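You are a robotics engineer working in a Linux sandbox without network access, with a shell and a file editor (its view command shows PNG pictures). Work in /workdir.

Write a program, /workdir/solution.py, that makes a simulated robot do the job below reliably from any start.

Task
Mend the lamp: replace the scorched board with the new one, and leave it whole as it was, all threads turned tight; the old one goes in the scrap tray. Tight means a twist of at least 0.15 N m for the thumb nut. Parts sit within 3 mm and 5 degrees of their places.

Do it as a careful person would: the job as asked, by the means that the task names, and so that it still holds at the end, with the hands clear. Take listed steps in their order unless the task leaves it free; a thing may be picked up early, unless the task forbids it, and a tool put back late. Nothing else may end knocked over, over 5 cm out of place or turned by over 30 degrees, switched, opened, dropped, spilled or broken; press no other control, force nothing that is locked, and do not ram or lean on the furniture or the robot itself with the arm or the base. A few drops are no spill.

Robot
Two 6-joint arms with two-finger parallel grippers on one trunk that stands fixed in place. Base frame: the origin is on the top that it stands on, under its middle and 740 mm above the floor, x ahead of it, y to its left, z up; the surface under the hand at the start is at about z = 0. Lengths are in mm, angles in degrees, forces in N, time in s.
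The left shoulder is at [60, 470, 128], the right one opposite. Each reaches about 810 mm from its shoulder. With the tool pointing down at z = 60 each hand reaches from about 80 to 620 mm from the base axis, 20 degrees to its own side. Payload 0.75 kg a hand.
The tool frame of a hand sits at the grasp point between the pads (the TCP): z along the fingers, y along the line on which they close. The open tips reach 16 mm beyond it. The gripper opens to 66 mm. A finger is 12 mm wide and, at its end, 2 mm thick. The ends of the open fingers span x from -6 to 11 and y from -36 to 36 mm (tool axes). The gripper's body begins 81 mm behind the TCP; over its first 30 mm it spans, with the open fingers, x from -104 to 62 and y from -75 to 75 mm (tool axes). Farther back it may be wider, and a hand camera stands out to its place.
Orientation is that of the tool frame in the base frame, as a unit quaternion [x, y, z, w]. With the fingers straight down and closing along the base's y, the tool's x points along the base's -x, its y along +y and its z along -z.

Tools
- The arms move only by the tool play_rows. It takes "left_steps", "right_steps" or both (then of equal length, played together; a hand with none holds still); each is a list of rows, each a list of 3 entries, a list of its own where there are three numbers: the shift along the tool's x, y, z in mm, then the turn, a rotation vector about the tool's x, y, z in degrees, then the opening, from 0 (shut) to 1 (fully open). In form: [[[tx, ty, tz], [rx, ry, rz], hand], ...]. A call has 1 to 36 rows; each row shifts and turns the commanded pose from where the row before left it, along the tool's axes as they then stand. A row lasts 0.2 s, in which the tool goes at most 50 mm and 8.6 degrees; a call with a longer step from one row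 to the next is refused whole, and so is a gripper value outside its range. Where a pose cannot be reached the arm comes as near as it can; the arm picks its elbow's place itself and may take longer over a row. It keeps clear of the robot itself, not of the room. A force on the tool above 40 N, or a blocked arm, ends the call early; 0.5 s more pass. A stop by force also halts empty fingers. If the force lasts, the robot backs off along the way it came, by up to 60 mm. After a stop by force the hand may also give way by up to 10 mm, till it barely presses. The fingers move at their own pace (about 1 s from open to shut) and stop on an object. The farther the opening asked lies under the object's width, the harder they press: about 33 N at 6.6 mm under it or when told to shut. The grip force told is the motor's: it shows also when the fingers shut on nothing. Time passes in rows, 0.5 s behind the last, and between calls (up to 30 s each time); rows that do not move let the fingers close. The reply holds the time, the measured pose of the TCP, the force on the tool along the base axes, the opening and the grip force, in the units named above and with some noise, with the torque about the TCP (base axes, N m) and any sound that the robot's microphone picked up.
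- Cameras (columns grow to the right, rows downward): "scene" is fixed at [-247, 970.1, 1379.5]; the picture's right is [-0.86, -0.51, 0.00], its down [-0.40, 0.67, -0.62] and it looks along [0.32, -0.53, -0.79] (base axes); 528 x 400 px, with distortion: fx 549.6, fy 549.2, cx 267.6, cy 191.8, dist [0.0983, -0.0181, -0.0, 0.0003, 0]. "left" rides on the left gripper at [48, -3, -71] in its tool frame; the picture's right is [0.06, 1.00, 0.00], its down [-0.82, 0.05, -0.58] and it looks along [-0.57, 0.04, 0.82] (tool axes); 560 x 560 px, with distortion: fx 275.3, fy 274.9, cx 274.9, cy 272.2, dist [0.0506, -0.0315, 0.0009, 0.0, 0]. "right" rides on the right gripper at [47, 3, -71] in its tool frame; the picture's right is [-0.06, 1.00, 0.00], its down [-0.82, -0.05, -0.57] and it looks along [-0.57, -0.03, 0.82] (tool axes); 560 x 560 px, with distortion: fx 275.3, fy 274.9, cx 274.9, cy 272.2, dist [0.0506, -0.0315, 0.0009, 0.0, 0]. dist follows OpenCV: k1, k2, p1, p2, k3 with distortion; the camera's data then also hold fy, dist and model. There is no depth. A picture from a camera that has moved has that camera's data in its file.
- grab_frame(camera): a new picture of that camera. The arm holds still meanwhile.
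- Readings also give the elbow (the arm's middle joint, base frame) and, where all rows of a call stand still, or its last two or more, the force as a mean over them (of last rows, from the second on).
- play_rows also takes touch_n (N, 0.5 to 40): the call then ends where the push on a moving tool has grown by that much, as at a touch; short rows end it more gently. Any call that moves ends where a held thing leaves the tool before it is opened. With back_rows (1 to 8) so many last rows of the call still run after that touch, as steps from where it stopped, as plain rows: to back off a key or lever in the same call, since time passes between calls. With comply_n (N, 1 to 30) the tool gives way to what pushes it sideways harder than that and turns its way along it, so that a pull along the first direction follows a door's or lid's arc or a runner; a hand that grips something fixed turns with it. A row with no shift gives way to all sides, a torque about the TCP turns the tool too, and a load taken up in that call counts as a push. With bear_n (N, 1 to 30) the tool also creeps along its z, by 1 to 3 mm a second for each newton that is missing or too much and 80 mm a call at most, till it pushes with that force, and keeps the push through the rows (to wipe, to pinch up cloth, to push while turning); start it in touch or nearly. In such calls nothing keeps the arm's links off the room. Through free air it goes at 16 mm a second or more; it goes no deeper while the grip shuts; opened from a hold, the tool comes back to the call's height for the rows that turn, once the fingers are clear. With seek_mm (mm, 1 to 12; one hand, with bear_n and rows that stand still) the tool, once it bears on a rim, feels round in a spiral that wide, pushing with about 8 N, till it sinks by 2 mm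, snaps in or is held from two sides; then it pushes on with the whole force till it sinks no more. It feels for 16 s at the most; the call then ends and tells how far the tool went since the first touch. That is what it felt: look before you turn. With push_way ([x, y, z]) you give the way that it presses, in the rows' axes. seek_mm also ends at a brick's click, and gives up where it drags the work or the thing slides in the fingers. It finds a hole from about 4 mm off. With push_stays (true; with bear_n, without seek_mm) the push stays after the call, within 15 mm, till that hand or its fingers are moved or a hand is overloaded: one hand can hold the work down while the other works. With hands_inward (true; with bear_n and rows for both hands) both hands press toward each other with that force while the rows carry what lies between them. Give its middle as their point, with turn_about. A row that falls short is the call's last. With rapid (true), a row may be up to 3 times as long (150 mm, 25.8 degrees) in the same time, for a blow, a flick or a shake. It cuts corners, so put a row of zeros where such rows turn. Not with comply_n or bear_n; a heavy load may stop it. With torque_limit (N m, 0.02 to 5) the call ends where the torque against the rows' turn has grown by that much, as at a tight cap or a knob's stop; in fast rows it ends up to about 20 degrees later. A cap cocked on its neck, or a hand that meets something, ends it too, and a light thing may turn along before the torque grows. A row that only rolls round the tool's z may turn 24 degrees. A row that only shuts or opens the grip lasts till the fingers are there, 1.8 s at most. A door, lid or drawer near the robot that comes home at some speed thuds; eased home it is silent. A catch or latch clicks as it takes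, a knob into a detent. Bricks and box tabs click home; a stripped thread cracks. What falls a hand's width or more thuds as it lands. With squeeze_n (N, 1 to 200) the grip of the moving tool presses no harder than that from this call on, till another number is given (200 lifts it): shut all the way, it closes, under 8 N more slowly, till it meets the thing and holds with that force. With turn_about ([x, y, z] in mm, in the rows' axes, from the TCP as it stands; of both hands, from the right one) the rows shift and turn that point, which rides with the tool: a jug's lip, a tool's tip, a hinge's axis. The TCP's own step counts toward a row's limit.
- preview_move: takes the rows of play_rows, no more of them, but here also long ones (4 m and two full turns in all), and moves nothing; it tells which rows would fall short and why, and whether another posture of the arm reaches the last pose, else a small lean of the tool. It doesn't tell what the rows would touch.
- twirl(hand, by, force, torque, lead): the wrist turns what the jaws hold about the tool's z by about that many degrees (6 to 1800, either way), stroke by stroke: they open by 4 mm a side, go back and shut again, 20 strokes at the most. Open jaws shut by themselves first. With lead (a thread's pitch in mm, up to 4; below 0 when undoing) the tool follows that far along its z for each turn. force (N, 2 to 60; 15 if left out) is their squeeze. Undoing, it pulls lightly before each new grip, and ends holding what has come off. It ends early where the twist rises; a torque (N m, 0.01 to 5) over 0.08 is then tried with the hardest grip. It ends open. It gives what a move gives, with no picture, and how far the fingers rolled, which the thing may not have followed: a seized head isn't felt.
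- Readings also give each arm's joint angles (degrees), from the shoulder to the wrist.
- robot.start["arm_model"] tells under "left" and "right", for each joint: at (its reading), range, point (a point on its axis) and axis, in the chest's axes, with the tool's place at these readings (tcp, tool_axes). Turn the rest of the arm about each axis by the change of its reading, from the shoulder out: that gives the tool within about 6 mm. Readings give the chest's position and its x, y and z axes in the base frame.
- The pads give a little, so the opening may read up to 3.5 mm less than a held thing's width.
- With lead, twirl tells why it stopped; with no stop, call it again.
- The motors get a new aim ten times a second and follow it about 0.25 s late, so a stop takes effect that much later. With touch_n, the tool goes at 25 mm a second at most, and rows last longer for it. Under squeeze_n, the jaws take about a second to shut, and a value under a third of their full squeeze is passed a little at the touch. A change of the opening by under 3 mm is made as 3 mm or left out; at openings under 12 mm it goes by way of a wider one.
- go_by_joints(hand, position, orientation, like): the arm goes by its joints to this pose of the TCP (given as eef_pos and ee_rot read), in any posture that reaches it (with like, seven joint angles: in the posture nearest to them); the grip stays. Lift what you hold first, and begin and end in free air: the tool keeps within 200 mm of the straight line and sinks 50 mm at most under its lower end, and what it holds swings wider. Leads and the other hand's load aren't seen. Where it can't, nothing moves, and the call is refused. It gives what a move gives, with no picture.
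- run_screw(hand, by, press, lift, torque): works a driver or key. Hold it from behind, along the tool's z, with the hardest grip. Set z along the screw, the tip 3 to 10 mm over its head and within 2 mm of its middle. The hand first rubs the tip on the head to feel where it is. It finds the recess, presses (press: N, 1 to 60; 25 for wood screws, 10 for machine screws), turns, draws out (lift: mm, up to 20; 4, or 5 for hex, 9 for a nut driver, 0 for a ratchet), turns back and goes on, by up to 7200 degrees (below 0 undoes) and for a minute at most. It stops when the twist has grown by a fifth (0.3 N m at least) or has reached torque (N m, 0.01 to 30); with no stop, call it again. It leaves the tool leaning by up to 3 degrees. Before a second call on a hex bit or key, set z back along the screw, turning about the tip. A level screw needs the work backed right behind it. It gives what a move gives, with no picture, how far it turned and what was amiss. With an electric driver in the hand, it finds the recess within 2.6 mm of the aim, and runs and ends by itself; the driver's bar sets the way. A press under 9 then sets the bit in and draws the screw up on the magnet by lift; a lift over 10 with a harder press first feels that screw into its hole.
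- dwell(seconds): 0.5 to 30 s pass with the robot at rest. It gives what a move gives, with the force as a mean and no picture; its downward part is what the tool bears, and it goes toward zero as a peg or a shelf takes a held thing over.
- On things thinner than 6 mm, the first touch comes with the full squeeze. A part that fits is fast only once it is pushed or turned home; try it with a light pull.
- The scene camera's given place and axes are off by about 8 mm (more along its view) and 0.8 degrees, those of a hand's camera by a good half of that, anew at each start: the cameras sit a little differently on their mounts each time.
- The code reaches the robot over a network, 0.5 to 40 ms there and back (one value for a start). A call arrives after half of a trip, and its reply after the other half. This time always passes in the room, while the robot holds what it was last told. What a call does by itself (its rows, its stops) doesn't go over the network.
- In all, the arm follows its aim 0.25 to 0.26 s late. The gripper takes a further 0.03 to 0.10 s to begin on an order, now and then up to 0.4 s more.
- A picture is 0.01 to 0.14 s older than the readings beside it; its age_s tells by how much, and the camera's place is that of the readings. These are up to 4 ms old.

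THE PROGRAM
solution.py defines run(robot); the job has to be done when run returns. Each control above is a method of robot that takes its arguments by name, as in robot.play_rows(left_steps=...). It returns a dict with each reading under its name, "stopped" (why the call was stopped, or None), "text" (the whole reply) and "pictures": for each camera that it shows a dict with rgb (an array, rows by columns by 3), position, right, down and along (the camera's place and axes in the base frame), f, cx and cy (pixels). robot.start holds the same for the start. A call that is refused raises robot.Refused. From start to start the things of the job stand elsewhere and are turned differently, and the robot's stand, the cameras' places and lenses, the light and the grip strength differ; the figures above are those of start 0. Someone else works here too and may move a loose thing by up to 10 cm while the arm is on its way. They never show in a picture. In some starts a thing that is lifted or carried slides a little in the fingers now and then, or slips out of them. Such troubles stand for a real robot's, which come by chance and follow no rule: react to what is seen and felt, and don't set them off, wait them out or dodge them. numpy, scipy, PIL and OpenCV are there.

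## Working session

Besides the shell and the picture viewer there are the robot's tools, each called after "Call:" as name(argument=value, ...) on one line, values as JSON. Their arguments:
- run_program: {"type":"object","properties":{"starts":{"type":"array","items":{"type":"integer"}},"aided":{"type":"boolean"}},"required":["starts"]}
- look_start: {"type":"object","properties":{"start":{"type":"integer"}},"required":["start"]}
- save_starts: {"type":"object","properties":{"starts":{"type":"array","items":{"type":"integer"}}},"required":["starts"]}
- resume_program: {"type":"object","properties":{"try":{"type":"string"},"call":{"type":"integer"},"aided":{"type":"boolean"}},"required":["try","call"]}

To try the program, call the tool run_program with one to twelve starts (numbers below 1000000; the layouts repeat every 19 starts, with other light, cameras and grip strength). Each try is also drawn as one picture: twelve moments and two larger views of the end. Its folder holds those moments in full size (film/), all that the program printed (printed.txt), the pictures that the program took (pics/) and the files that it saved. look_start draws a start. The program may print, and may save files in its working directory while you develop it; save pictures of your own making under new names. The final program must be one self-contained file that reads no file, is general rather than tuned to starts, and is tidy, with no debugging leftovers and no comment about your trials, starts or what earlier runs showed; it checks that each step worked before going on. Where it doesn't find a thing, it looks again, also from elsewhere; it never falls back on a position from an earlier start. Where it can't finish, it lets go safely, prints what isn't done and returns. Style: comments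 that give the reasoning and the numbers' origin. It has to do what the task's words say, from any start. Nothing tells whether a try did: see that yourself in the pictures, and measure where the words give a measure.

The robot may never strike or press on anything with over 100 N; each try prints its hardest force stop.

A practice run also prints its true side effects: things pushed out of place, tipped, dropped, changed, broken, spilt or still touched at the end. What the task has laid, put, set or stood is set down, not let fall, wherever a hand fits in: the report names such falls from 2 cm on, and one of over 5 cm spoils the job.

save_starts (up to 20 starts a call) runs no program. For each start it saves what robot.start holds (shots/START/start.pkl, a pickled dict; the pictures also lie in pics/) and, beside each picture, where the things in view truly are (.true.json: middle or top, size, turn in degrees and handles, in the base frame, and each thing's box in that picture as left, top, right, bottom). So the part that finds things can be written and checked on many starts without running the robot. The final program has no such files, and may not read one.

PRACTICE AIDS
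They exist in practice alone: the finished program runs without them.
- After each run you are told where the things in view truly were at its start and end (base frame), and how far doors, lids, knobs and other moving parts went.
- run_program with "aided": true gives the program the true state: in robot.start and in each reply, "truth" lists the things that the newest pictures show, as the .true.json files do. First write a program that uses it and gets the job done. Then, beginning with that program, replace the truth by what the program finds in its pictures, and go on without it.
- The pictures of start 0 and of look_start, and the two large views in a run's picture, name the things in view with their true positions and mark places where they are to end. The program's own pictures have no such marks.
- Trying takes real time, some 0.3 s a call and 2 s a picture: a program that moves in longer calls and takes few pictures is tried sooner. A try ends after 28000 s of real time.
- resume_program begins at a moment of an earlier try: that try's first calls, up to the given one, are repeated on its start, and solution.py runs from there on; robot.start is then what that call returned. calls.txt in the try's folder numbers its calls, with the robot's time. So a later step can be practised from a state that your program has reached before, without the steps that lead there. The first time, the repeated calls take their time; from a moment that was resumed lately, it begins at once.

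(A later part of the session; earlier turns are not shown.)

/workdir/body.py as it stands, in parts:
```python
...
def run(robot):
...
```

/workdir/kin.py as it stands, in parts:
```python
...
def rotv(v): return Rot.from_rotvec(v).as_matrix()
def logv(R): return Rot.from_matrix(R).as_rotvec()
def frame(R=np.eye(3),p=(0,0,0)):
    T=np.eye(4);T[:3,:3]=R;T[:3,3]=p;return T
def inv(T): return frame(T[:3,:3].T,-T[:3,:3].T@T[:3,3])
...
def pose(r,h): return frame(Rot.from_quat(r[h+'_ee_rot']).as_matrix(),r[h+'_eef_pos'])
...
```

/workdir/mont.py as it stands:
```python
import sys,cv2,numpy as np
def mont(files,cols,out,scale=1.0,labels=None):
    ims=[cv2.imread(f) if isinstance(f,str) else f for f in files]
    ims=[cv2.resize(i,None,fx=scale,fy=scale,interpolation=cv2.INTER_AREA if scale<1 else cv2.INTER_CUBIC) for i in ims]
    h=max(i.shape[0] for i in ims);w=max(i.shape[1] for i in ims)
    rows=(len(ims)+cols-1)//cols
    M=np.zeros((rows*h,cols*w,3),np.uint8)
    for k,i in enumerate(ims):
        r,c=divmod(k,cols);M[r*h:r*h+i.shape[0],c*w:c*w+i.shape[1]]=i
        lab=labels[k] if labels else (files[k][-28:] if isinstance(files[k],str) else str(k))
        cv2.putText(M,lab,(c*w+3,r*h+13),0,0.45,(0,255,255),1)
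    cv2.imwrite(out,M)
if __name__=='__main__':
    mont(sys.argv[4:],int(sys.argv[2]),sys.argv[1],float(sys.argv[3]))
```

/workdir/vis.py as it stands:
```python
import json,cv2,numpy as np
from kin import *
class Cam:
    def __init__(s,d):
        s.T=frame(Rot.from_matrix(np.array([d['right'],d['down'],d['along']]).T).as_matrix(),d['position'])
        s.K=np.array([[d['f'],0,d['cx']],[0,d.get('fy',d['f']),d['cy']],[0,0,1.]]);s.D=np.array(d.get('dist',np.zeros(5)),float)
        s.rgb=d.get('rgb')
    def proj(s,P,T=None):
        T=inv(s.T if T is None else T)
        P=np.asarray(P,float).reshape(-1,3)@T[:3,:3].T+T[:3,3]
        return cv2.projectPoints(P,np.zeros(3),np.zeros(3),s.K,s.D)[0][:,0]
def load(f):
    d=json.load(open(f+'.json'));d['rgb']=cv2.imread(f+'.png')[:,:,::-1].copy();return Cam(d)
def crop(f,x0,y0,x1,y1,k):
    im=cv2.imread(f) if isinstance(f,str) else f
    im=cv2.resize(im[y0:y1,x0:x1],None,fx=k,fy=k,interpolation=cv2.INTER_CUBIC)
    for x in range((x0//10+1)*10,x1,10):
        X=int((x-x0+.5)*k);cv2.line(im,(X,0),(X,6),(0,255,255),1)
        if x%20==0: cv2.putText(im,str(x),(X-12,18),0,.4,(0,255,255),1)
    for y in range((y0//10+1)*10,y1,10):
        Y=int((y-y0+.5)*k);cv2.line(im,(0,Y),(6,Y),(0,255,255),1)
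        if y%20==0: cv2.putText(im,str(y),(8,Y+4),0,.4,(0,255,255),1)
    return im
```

View /workdir/v/a.png

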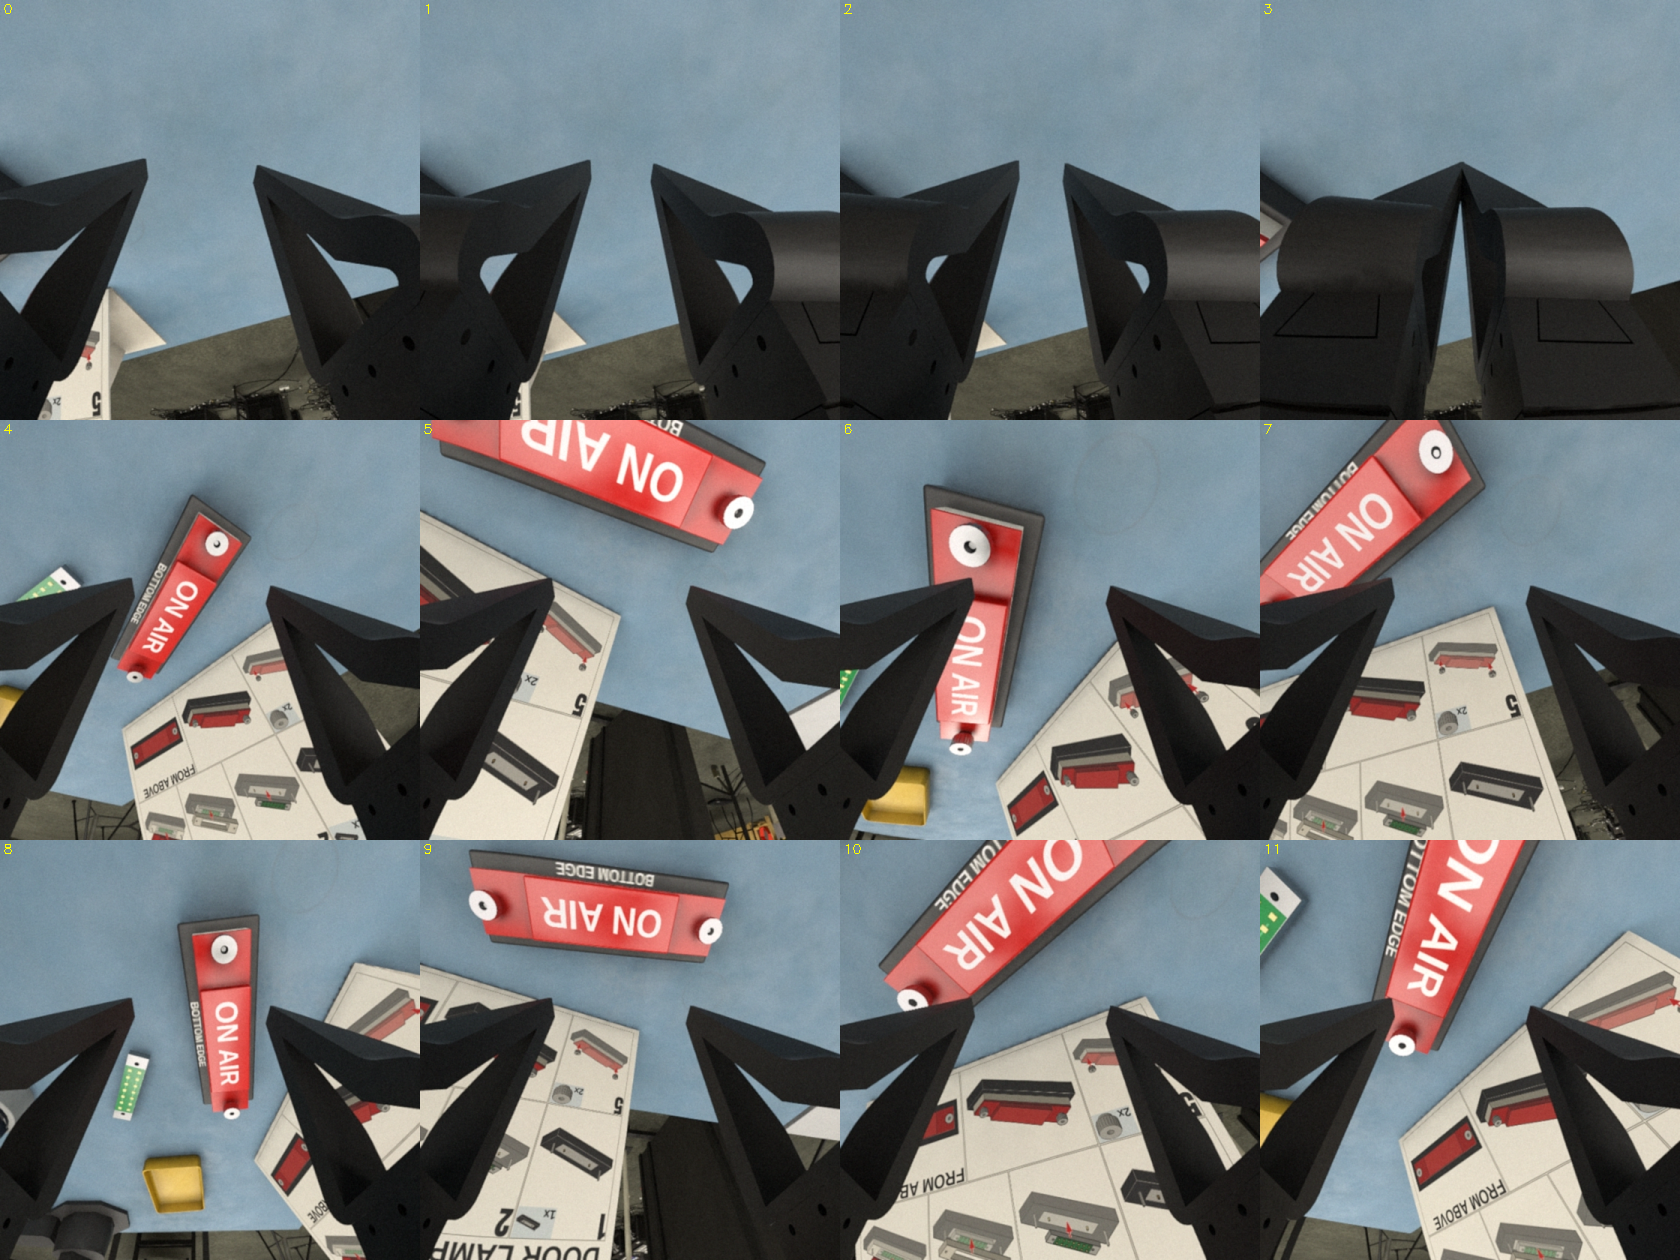

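View /workdir/v/b.png

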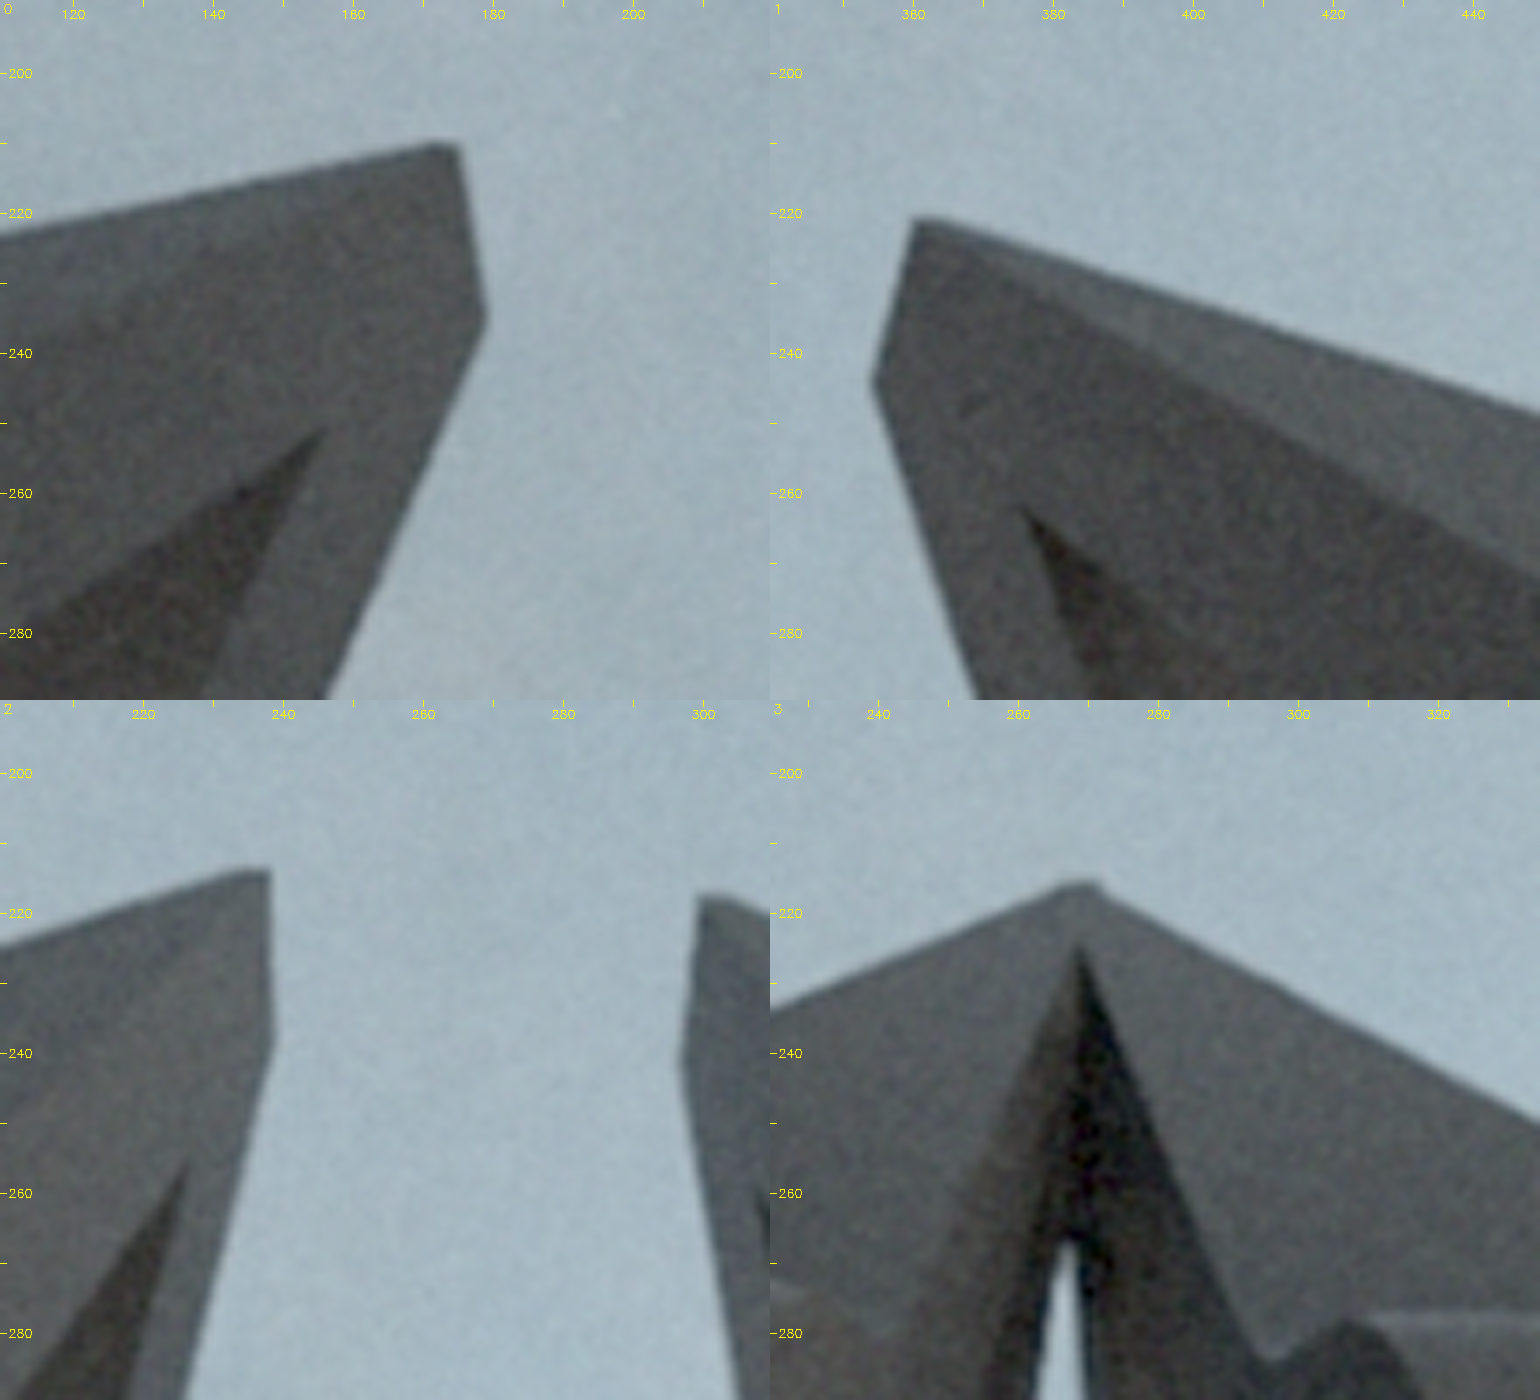

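```bash
cd /workdir; cat > t6.py <<'E'
from vis import *
import pickle
np.set_printoptions(precision=2,suppress=True,linewidth=200)
for h in('left','right'):
  for s in range(0,19,2):
    st=pickle.load(open(f'shots/{s}/start.pkl','rb'))
    c=Cam(st['pictures'][h]);X=inv(pose(st,h))@c.T
    if s==0:X0=X
    u=c.proj([[-6,-33,16],[6,-33,16],[-6,33,16],[6,33,16]],X)
    g=cv2.GaussianBlur(c.rgb.max(2).astype(np.float32),(0,0),.7)
    out=[]
    for p in u[[0,2]]:
        x0,y0=int(p[0])-30,int(p[1])-30
        m=g[y0:y0+60,x0:x0+60]<60
        ys,xs=np.nonzero(m)
        k=np.argmax((xs*(1 if p[0]<275 else -1)-1.2*ys))
        out.append(np.array([xs[k]+x0,ys[k]+y0])-p)
    print(h,s,X[:3,3],np.degrees(logv(X0[:3,:3].T@X[:3,:3])),c.K[[0,1,0,1],[0,1,2,2]],c.D[:2],u[[0,2]].ravel(),np.ravel(out))
E
python3 t6.py
```

```text
left 0 [ 47.39  -3.66 -71.17] [0. 0. 0.] [275.3 274.9 274.9 272.2] [ 0.05 -0.03] [186.4  250.37 364.93 259.85] [-18.4  -30.37  24.07 -30.85]
left 2 [ 48.    -3.07 -71.46] [0.05 0.2  0.09] [275.3 274.9 274.9 272.2] [ 0.05 -0.03] [184.11 251.67 361.68 260.83] [-10.11 -30.67   1.32 -30.83]
left 4 [ 46.91  -2.42 -71.16] [-0.14  0.01  0.24] [275.3 274.9 274.9 272.2] [ 0.05 -0.03] [182.59 248.8  361.84 257.59] [ -7.59 -30.8   -1.84 -30.59]
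left 6 [ 47.54  -2.36 -70.45] [0.01 0.2  0.13] [275.3 274.9 274.9 272.2] [ 0.05 -0.03] [181.15 251.79 360.75 260.94] [ 28.85 -19.79  19.25 -30.94]
left 8 [ 46.6   -2.82 -71.17] [0.03 0.16 0.04] [275.3 274.9 274.9 272.2] [ 0.05 -0.03] [182.94 248.55 362.37 258.04] [ -8.94 -30.55  -4.37 -30.04]
left 10 [ 46.81  -2.52 -71.16] [-0.09  0.15  0.22] [275.3 274.9 274.9 272.2] [ 0.05 -0.03] [182.11 248.73 361.45 257.63] [ -5.11 -30.73  12.55 -30.63]
left 12 [ 47.21  -3.18 -71.07] [-0.07  0.13  0.03] [275.3 274.9 274.9 272.2] [ 0.05 -0.03] [184.19 249.73 363.13 259.16] [-22.19 -30.73   3.87 -30.16]
left 14 [ 48.11  -2.18 -71.35] [0.   0.1  0.14] [275.3 274.9 274.9 272.2] [ 0.05 -0.03] [182.06 251.84 359.8  260.82] [ 28.94  -0.84  -2.8  -30.82]
left 16 [ 48.1   -3.62 -71.55] [0.1  0.08 0.11] [275.3 274.9 274.9 272.2] [ 0.05 -0.03] [186.33 252.15 363.59 261.2 ] [ -3.33 -30.15  17.41 -30.2 ]
left 18 [ 47.57  -2.02 -71.24] [-0.03  0.1   0.08] [275.3 274.9 274.9 272.2] [ 0.05 -0.03] [181.36 250.43 359.82 259.66] [  6.64 -30.43   9.18 -30.66]
right 0 [ 47.45   2.62 -71.67] [0. 0. 0.] [275.3 274.9 274.9 272.2] [ 0.05 -0.03] [189.47 258.98 367.38 250.24] [-15.47 -30.98   4.62 -30.24]
right 2 [ 47.68   2.33 -72.05] [-0.06  0.26  0.03] [275.3 274.9 274.9 272.2] [ 0.05 -0.03] [189.26 258.63 366.42 249.89] [ -8.26 -30.63   8.58 -30.89]
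right 4 [ 47.86   2.78 -71.86] [-0.06  0.06  0.22] [275.3 274.9 274.9 272.2] [ 0.05 -0.03] [189.08 259.69 366.25 250.35] [-11.08 -30.69  18.75 -30.35]
right 6 [ 47.4    3.33 -71.67] [0.02 0.18 0.1 ] [275.3 274.9 274.9 272.2] [ 0.05 -0.03] [186.6  259.2  364.43 250.2 ] [-12.6  -30.2   -4.43 -30.2 ]
right 8 [ 47.6    3.33 -71.67] [-0.03  0.17  0.09] [275.3 274.9 274.9 272.2] [ 0.05 -0.03] [186.77 259.4  364.42 250.44] [ -9.77 -30.4   -3.42 -30.44]
right 10 [ 47.3    3.29 -71.38] [-0.11  0.21  0.2 ] [275.3 274.9 274.9 272.2] [ 0.05 -0.03] [186.22 258.92 364.59 249.57] [ -7.22 -30.92   5.41 -30.57]
right 12 [ 47.22   2.99 -71.67] [-0.09  0.16  0.02] [275.3 274.9 274.9 272.2] [ 0.05 -0.03] [187.47 258.11 365.58 249.33] [-16.47 -30.11  -4.58 -30.33]
right 14 [ 48.01   2.78 -71.87] [-0.01  0.17  0.2 ] [275.3 274.9 274.9 272.2] [ 0.05 -0.03] [188.62 260.23 365.63 250.97] [  4.38 -30.23 -30.63  -7.97]
right 16 [ 47.41   2.68 -71.77] [0.05 0.16 0.2 ] [275.3 274.9 274.9 272.2] [ 0.05 -0.03] [188.46 259.27 366.21 249.95] [-23.46 -30.27  14.79 -30.95]
right 18 [ 47.7    3.13 -71.63] [-0.12  0.14  0.08] [275.3 274.9 274.9 272.2] [ 0.05 -0.03] [187.5  259.17 365.16 250.22] [ -7.5  -27.17  12.84 -30.22]
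```

```bash
cd /workdir; cat > fit.py <<'E'
import json,cv2,numpy as np
from kin import *
def apply(T,P): return np.asarray(P,float)@T[:3,:3].T+T[:3,3]
def unit(v): return v/np.maximum(np.linalg.norm(v,axis=-1,keepdims=True),1e-12)
def twist(x): return frame(rotv(x[3:]),x[:3])
class Picture:
    def __init__(s,d):
        s.T=frame(Rot.from_matrix(np.array([d['right'],d['down'],d['along']]).T).as_matrix(),d['position'])
        s.f=np.array([d['f'],d.get('fy',d['f'])]);s.c=np.array([d['cx'],d['cy']]);s.D=np.array(d.get('dist',np.zeros(5)),float)
        s.rgb=np.asarray(d['rgb']);s.im=cv2.GaussianBlur(s.rgb.astype(np.float32),(0,0),0.7)
        s.size=np.array(s.rgb.shape[1::-1])
    def pixel(s,P):
        z=np.maximum(P[...,2],1e-3);x=P[...,0]/z;y=P[...,1]/z
        r=x*x+y*y;k1,k2,p1,p2,k3=s.D;rr=np.minimum(r,2.2)
        g=1+rr*(k1+rr*(k2+rr*k3))
        return np.stack([x*g+2*p1*x*y+p2*(r+2*x*x),y*g+p1*(r+2*y*y)+2*p2*x*y],-1)*s.f+s.c
    def ray(s,u):
        K=np.array([[s.f[0],0,s.c[0]],[0,s.f[1],s.c[1]],[0,0,1]])
        x=cv2.undistortPoints(np.asarray(u,float).reshape(-1,1,2),K,s.D)[:,0]
        return np.c_[x,np.ones(len(x))]
    def sample(s,u,im=None):
        u=u.astype(np.float32)
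        return cv2.remap(s.im if im is None else im,u[...,0],u[...,1],cv2.INTER_LINEAR,borderMode=cv2.BORDER_REPLICATE)
def loadpic(f):
    d=json.load(open(f+'.json'));d['rgb']=cv2.imread(f+'.png')[:,:,::-1].copy();return Picture(d)

def find_edges(pic,u,n,t,sense,reach):
    """offset along n (outward) of the best colour step, and its strength"""
    s=np.arange(-reach-1,reach+1.01,0.5)
    base=u[:,None]+s[None,:,None]*n[:,None]
    prof=sum(pic.sample(base+k*t[:,None]) for k in(-1.2,0,1.2))/3
    d=prof[:,:-2]-prof[:,2:];s=s[1:-1]
    free=~sense.any(1)
    score=np.where(free[:,None],np.linalg.norm(d,axis=2)/1.7,np.einsum('nmc,nc->nm',d,sense))
    peak=np.zeros(score.shape,bool);peak[:,1:-1]=(score[:,1:-1]>=score[:,:-2])&(score[:,1:-1]>score[:,2:])
    k=np.clip(np.argmax(np.where(peak,np.sqrt(np.maximum(score,0))*np.exp(-.5*(s/(.8*reach))**2),-1),1),1,len(s)-2)
    i=np.arange(len(u));a,b,c=score[i,k-1],score[i,k],score[i,k+1]
    off=s[k]+.25*np.clip((a-c)/np.minimum(a-2*b+c,-1e-6),-1,1)
    return off,np.where(peak[i,k],b,0)
E
cat > t7.py <<'E'
from fit import *
import pickle
from scipy.optimize import least_squares
np.set_printoptions(precision=2,suppress=True,linewidth=200)
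def corners(pic):
    dark=(pic.im[...,2]<0.55*np.median(pic.im[100:190,200:350,2]))
    out=[]
    for sg in(-1,1):
        m=dark[170:300,110:450];ys,xs=np.nonzero(m);ys=ys+170;xs=xs+110
        mid=pic.mid
        k=(xs-mid)*sg>0
        j=np.argmax((-sg*xs-ys)[k]);out.append([xs[k][j],ys[k][j]])
    return np.array(out,float)
def model(g,w):
    xa,xb,th,ox,oy,ix,iy,w0=g
    P=[];Tn=[];In=[]
    for sg in(-1,1):
        y=w/2+w0
        for a,b,n,inside in(([xa-1,y,16],[xb+1,y,16],8,[0,1,-.3]),([xa+ox*3,y+th+oy*3,13],[xa+ox*30,y+th+oy*30,-14],20,[-1,0,0]),([xb-ix*2,y+iy*2,14],[xb-ix*45,y+iy*45,-29],25,[0,1,0])):
            p=np.linspace(a,b,n)*[1,sg,1];P.append(p);Tn.append(np.tile(unit(p[-1]-p[0]),(n,1)));In.append(np.tile(np.array(inside)*[1,sg,1],(n,1)))
    return np.vstack(P),np.vstack(Tn),np.vstack(In)
data=[]
for run in('004_start0','004_start4'):
    o=pickle.load(open(f'runs/{run}/views.pkl','rb'))
    pics=[(Picture(l[3]),l[2]['left_grip_width'],l[2]) for l in o['left'][:4]]
    X=inv(pose(pics[0][2],'left'))@pics[0][0].T
    pts=[];us=[]
    for p,w,_ in pics:
        p.mid=275
        us.append(corners(p));pts.append([[6,-w/2,16],[6,w/2,16]])
    us=np.vstack(us);pts=np.vstack(pts)
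    r=least_squares(lambda t:(pics[0][0].pixel(apply(inv(frame(p=t)@X),pts))-us).ravel(),np.zeros(3))
    print(r.x,r.fun)
    data.append((pics,X,r.x))
g=np.array([6,-6,2,.2,.5,.1,.1,0.])
x=np.r_[g,np.ravel([np.r_[d[2],0,0,0] for d in data])]
def Xof(x,k):
    v=x[8+6*k:14+6*k];X=data[k][1].copy();X[:3,3]+=v[:3];X[:3,:3]=rotv(np.radians(v[3:]))@X[:3,:3];return X
for reach in(25,15,8,4,2,2):
    obs=[]
    for k,(pics,_,_) in enumerate(data):
        for p,w,_ in pics:
            P,Tn,In=model(x[:8],w);C=inv(Xof(x,k))
            u=p.pixel(apply(C,P));t=unit(p.pixel(apply(C,P+.1*Tn))-u);n=t[:,::-1]*[1,-1]
            n*=-np.sign(((p.pixel(apply(C,P+.1*In))-u)*n).sum(1))[:,None]
            off,st=find_edges(p,u,n,t,np.tile([0,0,-1.],(len(u),1)),reach)
            obs.append((k,p,w,u+off[:,None]*n,n,(st>15)&(u>5).all(1)&(u<555).all(1)))
    def res(x):
        r=[(((p.pixel(apply(inv(Xof(x,k)),model(x[:8],w)[0]))-m)*n).sum(1)*ok) for k,p,w,m,n,ok in obs]
        return np.r_[np.concatenate(r),(x[0]+x[1])*10,x[11:14]*.5,x[17:20]*.5]
    r=least_squares(res,x,loss='cauchy',f_scale=reach/6);x=r.x
    print(reach,x[:8].round(3).tolist(),x[8:],np.median(np.abs(r.fun)))
print(r.fun[:106])
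E
python3 t7.py
```

```text
[-7.92  0.53 11.29] [-0.34  0.22  0.61 -0.15  0.37  0.61 -0.07 -0.26  0.45  0.02  0.13 -0.28 -0.   -0.19 -1.15  0.01]
[-1.18  1.81 -3.75] [-0.29  0.32  0.39 -0.64 -0.28  0.42  0.18 -0.53  0.96  0.31 -0.07 -0.14  0.27 -0.06 -1.17  0.29]
25 [5.149, -5.149, 1.702, 0.147, 0.426, 0.402, 0.114, -0.113] [-13.38   0.03   8.67  -0.26   3.46   0.02  -7.74   0.72  -7.38  -0.5    3.64  -0.25] 0.11481983866828749
15 [4.959, -4.959, 1.862, 0.208, 0.443, 0.355, 0.102, -0.124] [-8.81 -0.05 10.64 -0.31 -0.04 -0.02 -2.08  0.48 -5.01 -0.59  0.06 -0.35] 0.10004884663528499
8 [4.94, -4.94, 1.944, 0.21, 0.441, 0.353, 0.102, -0.126] [-8.73 -0.05 10.67 -0.31 -0.1  -0.02 -1.97  0.48 -4.94 -0.59 -0.01 -0.35] 0.08989166083467953
4 [4.939, -4.939, 1.944, 0.211, 0.44, 0.352, 0.102, -0.126] [-8.71 -0.04 10.68 -0.3  -0.11 -0.01 -1.95  0.5  -4.93 -0.58 -0.03 -0.34] 0.09086734476424009
2 [4.929, -4.929, 2.0, 0.211, 0.439, 0.353, 0.102, -0.127] [-8.71 -0.04 10.67 -0.3  -0.11 -0.01 -1.97  0.5  -4.94 -0.58 -0.01 -0.34] 0.08531321635751317
2 [4.925, -4.925, 2.031, 0.211, 0.438, 0.353, 0.102, -0.128] [-8.69 -0.04 10.68 -0.3  -0.12 -0.01 -1.94  0.49 -4.93 -0.58 -0.03 -0.34] 0.08807031688022074
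[ 0.32  0.11  0.11  0.19  0.02  0.02  0.07 -0.07 -0.04 -0.19 -0.31 -0.28 -0.25 -0.18 -0.12 -0.02 -0.02 -0.06 -0.21 -0.03 -0.01 -0.04  0.05 -0.09 -0.11  0.01  0.08  0.15  0.05  0.04 -0.05 -0.05 -0.05
 -0.05 -0.    0.01 -0.09 -0.08 -0.05 -0.08 -0.04 -0.15 -0.04  0.06 -0.   -0.14 -0.1   0.01  0.05 -0.1  -0.21 -0.05  0.02  0.15  0.14  0.05  0.08  0.13  0.17  0.21  0.17  0.01 -0.06  0.09 -0.03 -0.02
 -0.08 -0.06 -0.08  0.09 -0.04 -0.18 -0.14 -0.11 -0.11 -0.12 -0.21 -0.26 -0.14 -0.11 -0.29  0.06  0.07  0.09  0.08  0.13  0.14  0.03  0.03  0.16  0.17  0.19  0.08  0.08  0.12  0.19  0.26  0.23  0.22
  0.2   0.12  0.2   0.31  0.2   0.13  0.24]
```

```bash
cd /workdir; cat >> fit.py <<'E'

RED=np.array([1,-.5,-.5]);DARK=np.array([0,0,-1.]);ANY=np.zeros(3);PALE=np.array([1.,0,-.6])
def box_outline(centre,half,radius,eye,pitch=4.0):
    """silhouette of a (rounded) box seen from eye: points, tangents, outward directions"""
    centre=np.array(centre,float);core=np.array(half,float)-radius
    out=[]
    for a in range(3):
        b,c=(a+1)%3,(a+2)%3
        for sb in(-1,1):
            for sc in(-1,1):
                p=centre.copy();p[b]+=sb*core[b];p[c]+=sc*core[c]
                v=eye-p;v[a]=0;dist=np.linalg.norm(v);v/=dist
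                for sg in(-1,1):
                    m=sg*np.cross(np.eye(3)[a],v)*np.sqrt(1-(radius/dist)**2)+v*radius/dist
                    if m[b]*sb>0 and m[c]*sc>0:
                        n=max(2,int(2*core[a]/pitch))
                        P=np.tile(p+radius*m,(n,1));P[:,a]+=((np.arange(n)+.5)/n*2-1)*core[a]
                        out.append(np.hstack([P,np.tile(np.r_[np.eye(3)[a],m],(n,1))]))
    return np.vstack(out)
def ring(centre,r,n=20):
    a=(np.arange(n)+.5)*2*np.pi/n;m=np.c_[np.cos(a),np.sin(a),0*a]
    return np.hstack([np.array(centre)+r*m,np.c_[-m[:,1],m[:,0],0*a],m])
def line(a,b,out,pitch=4.0):
    a=np.array(a,float);b=np.array(b,float);n=max(2,int(np.linalg.norm(b-a)/pitch))
    return np.hstack([a+(b-a)*((np.arange(n)+.5)/n)[:,None],np.tile(np.r_[unit(b-a),out],(n,1))])
def crosses(eye,P,centre,half,beyond=False):
    d=P-eye;d=np.where(abs(d)<1e-9,1e-9,d)
    t1=(np.array(centre)-half-eye)/d;t2=(np.array(centre)+half-eye)/d
    lo=np.minimum(t1,t2).max(1);hi=np.maximum(t1,t2).min(1)
    return (lo<hi)&(hi>0)&(beyond|(lo<1))
def tag(E,sense,k): return np.hstack([E,np.tile(np.r_[sense,k],(len(E),1))])
def finger_mask(pic,X,w,u,margin=4):
    """True where pixel u is clear of the fingers"""
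    C=inv(X);m=np.zeros(pic.rgb.shape[:2],np.uint8)
    for sg in(-1,1):
        y=w/2
        t=np.linspace(0,1,12)[:,None]
        outer=np.array([4.93,y+2,16])+t*45*np.array([.211,.438,-1])
        inner=np.array([-4.93,y,16])+t*75*np.array([-.353,.102,-1])
        a=pic.pixel(apply(C,outer*[1,sg,1]));b=pic.pixel(apply(C,inner*[1,sg,1]))
        tip=pic.pixel(apply(C,np.array([[4.93,y*sg,16]])))
        poly=np.vstack([tip,a,[[280+sg*600,a[-1,1]+25],[280+sg*600,900],[b[-1,0],900]],b[::-1]])
        cv2.fillPoly(m,[np.round(poly).astype(np.int32)],1)
    m=cv2.dilate(m,np.ones((2*margin+1,)*2,np.uint8))
    return m
def fit_pose(pic,T,edges,mask=None,reaches=(16,10,6,3,2,2),sigma=(10,10,10,.1,.1,.1),draw=None):
    """T: body in camera. returns T, info"""
    T0=T.copy();Wp=np.diag(1/np.array(sigma,float)**2)
    for reach in reaches:
        E=edges(inv(T)[:3,3])
        Pc=apply(T,E[:,:3]);u=pic.pixel(Pc)
        ok=(Pc[:,2]>15)&(u>3).all(1)&(u<pic.size-4).all(1)&(np.abs(Pc[:,:2]).max(1)<1.3*Pc[:,2])
        if mask is not None:
            ui=np.clip(np.round(u).astype(int),0,pic.size-1);ok&=mask[ui[:,1],ui[:,0]]==0
        E,u=E[ok],u[ok]
        if len(E)<8:return T,dict(n=0,good=0,rms=9,H=Wp)
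        t=unit(pic.pixel(apply(T,E[:,:3]+.1*E[:,3:6]))-u);n=t[:,::-1]*[1,-1]
        n*=np.sign(((pic.pixel(apply(T,E[:,:3]+.1*E[:,6:9]))-u)*n).sum(1))[:,None]
        off,st=find_edges(pic,u,n,t,E[:,9:12],reach)
        m=u+off[:,None]*n;w0=np.clip((st-2)/10,0,1)
        for it in range(4):
            u=pic.pixel(apply(T,E[:,:3]));r=((m-u)*n).sum(1)
            J=np.stack([((pic.pixel(apply(T@twist(np.eye(6)[k]*h),E[:,:3]))-u)*n).sum(1)/h for k,h in enumerate([.01]*3+[1e-4]*3)],1)
            c=max(.5,reach/(2+it))
            w=w0/(1+(r/c)**2)**2/(c**2*4)
            D=inv(T)@T0;x0=np.r_[D[:3,3],logv(D[:3,:3])]
            H=J.T@(J*w[:,None])
            T=T@twist(np.linalg.solve(H+Wp,J.T@(w*r)+Wp@x0))
    good=(abs(r)<1)&(w0>.3)
    return T,dict(n=len(E),good=good.mean(),rms=np.sqrt(np.mean(r[good]**2)) if good.any() else 9,H=H,r=r,E=E,u=u,m=m,ok=good,nrm=n)
def draw(pic,infos,k=2):
    im=cv2.resize(pic.rgb[:,:,::-1],None,fx=k,fy=k,interpolation=cv2.INTER_CUBIC)
    for info in infos:
        if info['n']:
            for u,g in zip(info['u'],info['ok']): cv2.circle(im,tuple(np.round(((u+.5)*k-.5)*8).astype(int)),8,(0,255,0) if g else (255,0,255),-1,cv2.LINE_AA,3)
    return im
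E
cat > t8.py <<'E'
from fit import *
import pickle
from mont import mont
np.set_printoptions(precision=2,suppress=True,linewidth=200)
FL=([0,0,52.5],[115,26,2.5]);BL=([0,0,59],[75,25,6]);NU=[([s*103,0,63],[12,12,8.5]) for s in(-1,1)];CA=([0,0,16],[125,40,16]);RE=([0,0,41],[115,26,9])
def lamp(eye):
    out=[]
    E=box_outline(*FL,0,eye)
    for b in NU+[([0,0,59],[77,26.5,6.5])]:E=E[~crosses(eye,E[:,:3],*b,True)]
    out.append(tag(E,RED,0))
    E=box_outline(*CA,3,eye,6)
    for b in NU+[([0,0,49],[117,28,17])]:E=E[~crosses(eye,E[:,:3],*b,True)]
    out.append(tag(E[E[:,2]>10],DARK,1))
    for s in(-1,1):
        out.append(tag(ring([s*103,0,71],11),np.array([-.3,.6,.6]),2))
        out.append(tag(ring([s*103,0,71],3.2,10),DARK,3))
    return np.vstack(out)
res={};ims=[]
for run,W,dx in(('004_start0',(359,108,-120),[-8.69,-0.04,10.68,-.3,-.12,0]),('004_start4',(337,148,-78),[-1.94,0.49,-4.93,-.58,0,-.34])):
    o=pickle.load(open(f'runs/{run}/views.pkl','rb'))
    W=frame(rotv([0,0,np.radians(W[2])]),[W[0],W[1],0])
    l=o['left'][0];X=inv(pose(l[2],'left'))@Picture(l[3]).T;X[:3,3]+=dx[:3];X[:3,:3]=rotv(np.radians(dx[3:]))@X[:3,:3]
    res[run]=[];R={k:[] for k in range(4)}
    for l in o['left'][6:]:
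        p=Picture(l[3]);Tr=pose(l[2],'left')
        T0=inv(Tr@X)@W
        mask=finger_mask(p,X,66,None)
        T,info=fit_pose(p,T0,lamp,mask,reaches=(24,24,16,16,10,6,3,2,2))
        Tt=W@inv(T)@inv(X)
        cov=np.sqrt(np.diag(np.linalg.inv(info['H']+1e-9*np.eye(6))))
        if l[0]!='rand' or run[-1]=='0':print(l[0],info['n'],'%.2f %.2f'%(info['good'],info['rms']),Tt[:3,3]-Tr[:3,3],np.degrees(logv(Tt[:3,:3]@Tr[:3,:3].T)),cov[:3],np.degrees(cov[3:]))
        res[run].append((l[0],l[2],T,info,X,W,l[3]['position']))
        for k in R:R[k]+=list(info['r'][(info['E'][:,12]==k)&(abs(info['r'])<2)])
        if len(res[run]) in(1,3,5):ims.append(draw(p,[info],1.5)[:640])
    print({k:(np.median(v).round(2),np.std(v).round(2)) for k,v in R.items()})
pickle.dump(res,open('fits.pkl','wb'))
mont(ims[:4],2,'v/a.png')
E
python3 t8.py
```

```text
rand 134 0.99 0.27 [-1.69  3.34  1.06] [-0.24  0.93  1.88] [0.2  0.51 0.39] [0.49 0.19 0.09]
rand 116 1.00 0.13 [-3.9   1.    0.73] [-0.89  1.35  1.79] [0.22 0.13 0.32] [0.18 0.25 0.05]
rand 155 0.89 0.26 [0.22 4.46 0.97] [-0.38  0.6   2.03] [0.12 0.16 0.18] [0.21 0.08 0.06]
rand 102 1.00 0.18 [-2.2   3.58  0.96] [-0.3   1.03  1.83] [0.17 0.13 0.29] [0.22 0.18 0.09]
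rand 161 0.93 0.23 [0.29 3.1  0.9 ] [-0.42  0.43  2.03] [0.2  0.24 0.35] [0.3  0.15 0.07]
rand 189 0.99 0.17 [-3.43  1.73  0.49] [-0.65  1.58  1.66] [0.12 0.13 0.2 ] [0.17 0.26 0.04]
rand 103 1.00 0.17 [-1.12  4.73  0.57] [-0.59  1.56  1.66] [0.28 0.14 0.35] [0.19 0.31 0.06]
rand 89 1.00 0.13 [-0.09  4.63  0.91] [-0.23  1.06  1.85] [0.33 0.13 0.42] [0.28 0.4  0.12]
rand 99 1.00 0.15 [0.3  3.93 0.7 ] [0.03 1.05 1.9 ] [0.45 0.21 0.69] [0.28 0.47 0.16]
rand 111 1.00 0.18 [1.38 3.07 0.73] [-0.18  0.75  1.98] [0.4  0.16 0.41] [0.31 0.34 0.1 ]
rand 111 0.97 0.28 [-3.37  1.62  0.35] [-0.14  1.44  1.84] [0.13 0.32 0.22] [0.32 0.33 0.07]
rand 42 1.00 0.21 [-2.9   3.72 -1.74] [-0.11  0.41  2.2 ] [1.52 1.02 4.5 ] [0.74 0.95 0.18]
rand 81 1.00 0.17 [-2.89  2.72  1.23] [-0.48  1.43  1.9 ] [0.21 0.17 0.44] [0.23 0.36 0.06]
rand 96 0.95 0.19 [-3.67  3.04  1.13] [-0.38  0.91  1.99] [0.46 0.14 0.77] [0.22 0.37 0.05]
rand 196 0.99 0.21 [-3.61  2.21  0.68] [-0.48  1.4   1.74] [0.12 0.15 0.2 ] [0.18 0.27 0.05]
rand 197 0.95 0.23 [0.83 3.2  0.62] [-0.42  0.47  1.73] [0.17 0.18 0.33] [0.23 0.16 0.06]
rand 128 1.00 0.16 [-0.37  3.84  0.87] [-0.14  0.91  1.81] [0.45 0.17 0.45] [0.28 0.35 0.08]
rand 99 0.99 0.12 [0.02 3.49 0.6 ] [0.15 1.01 1.62] [0.54 0.21 0.83] [0.31 0.54 0.17]
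rand 102 1.00 0.19 [1.15 3.11 0.46] [-0.05  0.88  1.73] [0.44 0.19 0.67] [0.34 0.5  0.14]
rand 78 0.99 0.14 [0.46 3.89 0.64] [-0.04  0.95  1.84] [0.81 0.32 1.49] [0.47 0.66 0.22]
rand 145 1.00 0.19 [-2.64  3.69  1.06] [-0.67  1.2   1.53] [0.22 0.15 0.39] [0.22 0.19 0.06]
rand 112 1.00 0.16 [-2.2   3.58  1.17] [-0.59  1.15  1.61] [0.21 0.16 0.4 ] [0.23 0.21 0.06]
rand 99 1.00 0.19 [-3.1   2.87  1.22] [-0.85  1.37  1.56] [0.55 0.44 2.08] [0.48 0.37 0.08]
rand 116 1.00 0.17 [-0.96  3.95  0.8 ] [-0.12  1.02  1.74] [0.44 0.18 0.53] [0.3  0.46 0.09]
rand 102 0.97 0.25 [-3.68  1.88  0.78] [-1.02  1.68  1.87] [0.14 0.29 0.23] [0.3  0.29 0.07]
rand 106 0.98 0.14 [1.49 1.72 0.39] [0.   0.49 1.7 ] [0.48 0.2  0.74] [0.37 0.53 0.13]
back0 126 1.00 0.24 [-3.09  2.12  0.15] [-0.57  1.73  1.8 ] [0.1  0.12 0.15] [0.15 0.19 0.03]
back0 126 1.00 0.26 [-3.12  2.32  0.43] [-0.63  1.74  1.94] [0.1  0.12 0.15] [0.15 0.2  0.03]
back1 130 1.00 0.24 [-2.88  2.33  0.39] [-0.55  1.68  1.94] [0.1  0.12 0.15] [0.15 0.19 0.03]
back1 110 0.96 0.27 [-3.12  2.19  0.26] [-0.7   1.7   1.99] [0.15 0.13 0.2 ] [0.19 0.21 0.04]
back2 113 1.00 0.28 [-3.08  2.23  0.69] [-0.65  1.56  1.98] [0.13 0.12 0.18] [0.17 0.2  0.04]
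back2 113 0.99 0.29 [-3.15  2.03  0.33] [-0.66  1.71  1.99] [0.13 0.12 0.18] [0.17 0.2  0.04]
back3 112 0.99 0.26 [-3.02  2.06  0.68] [-0.56  1.71  1.96] [0.13 0.13 0.18] [0.17 0.19 0.04]
back3 114 0.99 0.27 [-3.03  2.24  0.46] [-0.65  1.66  1.99] [0.13 0.13 0.17] [0.18 0.2  0.04]
back4 116 1.00 0.27 [-3.07  2.29  0.62] [-0.68  1.71  1.98] [0.12 0.12 0.17] [0.16 0.19 0.04]
back4 116 1.00 0.25 [-3.13  2.05  0.52] [-0.71  1.65  1.98] [0.12 0.12 0.16] [0.16 0.18 0.03]
back5 115 1.00 0.26 [-2.99  2.25  0.64] [-0.65  1.74  1.99] [0.12 0.12 0.17] [0.16 0.19 0.04]
back5 116 1.00 0.26 [-3.04  2.3   0.71] [-0.67  1.78  2.03] [0.12 0.12 0.17] [0.17 0.19 0.04]
{0: (np.float64(-0.05), np.float64(0.2)), 1: (np.float64(-0.01), np.float64(0.14)), 2: (np.float64(-0.17), np.float64(0.22)), 3: (np.float64(-0.15), np.float64(0.3))}
back0 149 0.99 0.25 [ 0.92  1.59 -0.45] [ 2.61 -0.79 -5.75] [0.15 0.11 0.22] [0.17 0.18 0.04]
back0 134 0.16 0.39 [-1.3  -8.1  -0.02] [ 2.22 -0.15 -2.88] [0.47 0.41 0.61] [0.56 0.79 0.16]
back1 127 1.00 0.28 [ 1.28  1.83 -0.68] [ 2.73 -0.75 -5.59] [0.11 0.14 0.18] [0.17 0.21 0.04]
back1 111 0.20 0.54 [-6.6   1.88 -4.19] [ 1.37 -1.29 -2.12] [0.62 0.48 0.72] [0.63 0.62 0.15]
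back2 180 0.59 0.21 [  4.02 -11.7   -0.16] [ 2.72 -0.75 -5.63] [0.35 0.13 0.27] [0.23 0.23 0.04]
back2 110 0.19 0.50 [-5.76  1.59 -4.39] [ 1.27 -0.53 -2.02] [0.56 0.47 0.62] [0.6  0.58 0.11]
back3 110 0.19 0.50 [-6.77  2.06 -4.93] [ 1.32 -1.59 -2.28] [0.56 0.48 0.67] [0.61 0.69 0.18]
back3 116 0.23 0.50 [-8.17  2.46 -3.04] [ 1.68 -1.95 -2.16] [0.39 0.44 0.49] [0.49 0.62 0.14]
back4 114 0.22 0.49 [-6.79  2.04 -4.67] [ 1.46 -1.66 -2.2 ] [0.54 0.43 0.67] [0.53 0.72 0.17]
back4 112 0.19 0.55 [-5.31  1.81 -4.47] [ 1.2  -0.48 -2.  ] [0.5  0.49 0.6 ] [0.58 0.59 0.1 ]
back5 138 0.17 0.45 [ -2.29 -11.77   3.1 ] [ 3.6  -0.13 -2.24] [0.52 0.59 0.63] [0.9  0.75 0.12]
back5 137 0.15 0.43 [ -0.9  -12.79   2.91] [ 3.9   0.51 -2.29] [0.37 0.49 0.5 ] [0.67 0.64 0.11]
{0: (np.float64(0.03), np.float64(0.79)), 1: (np.float64(-0.03), np.float64(0.65)), 2: (np.float64(-0.03), np.float64(0.79)), 3: (np.float64(-0.28), np.float64(0.77))}
```

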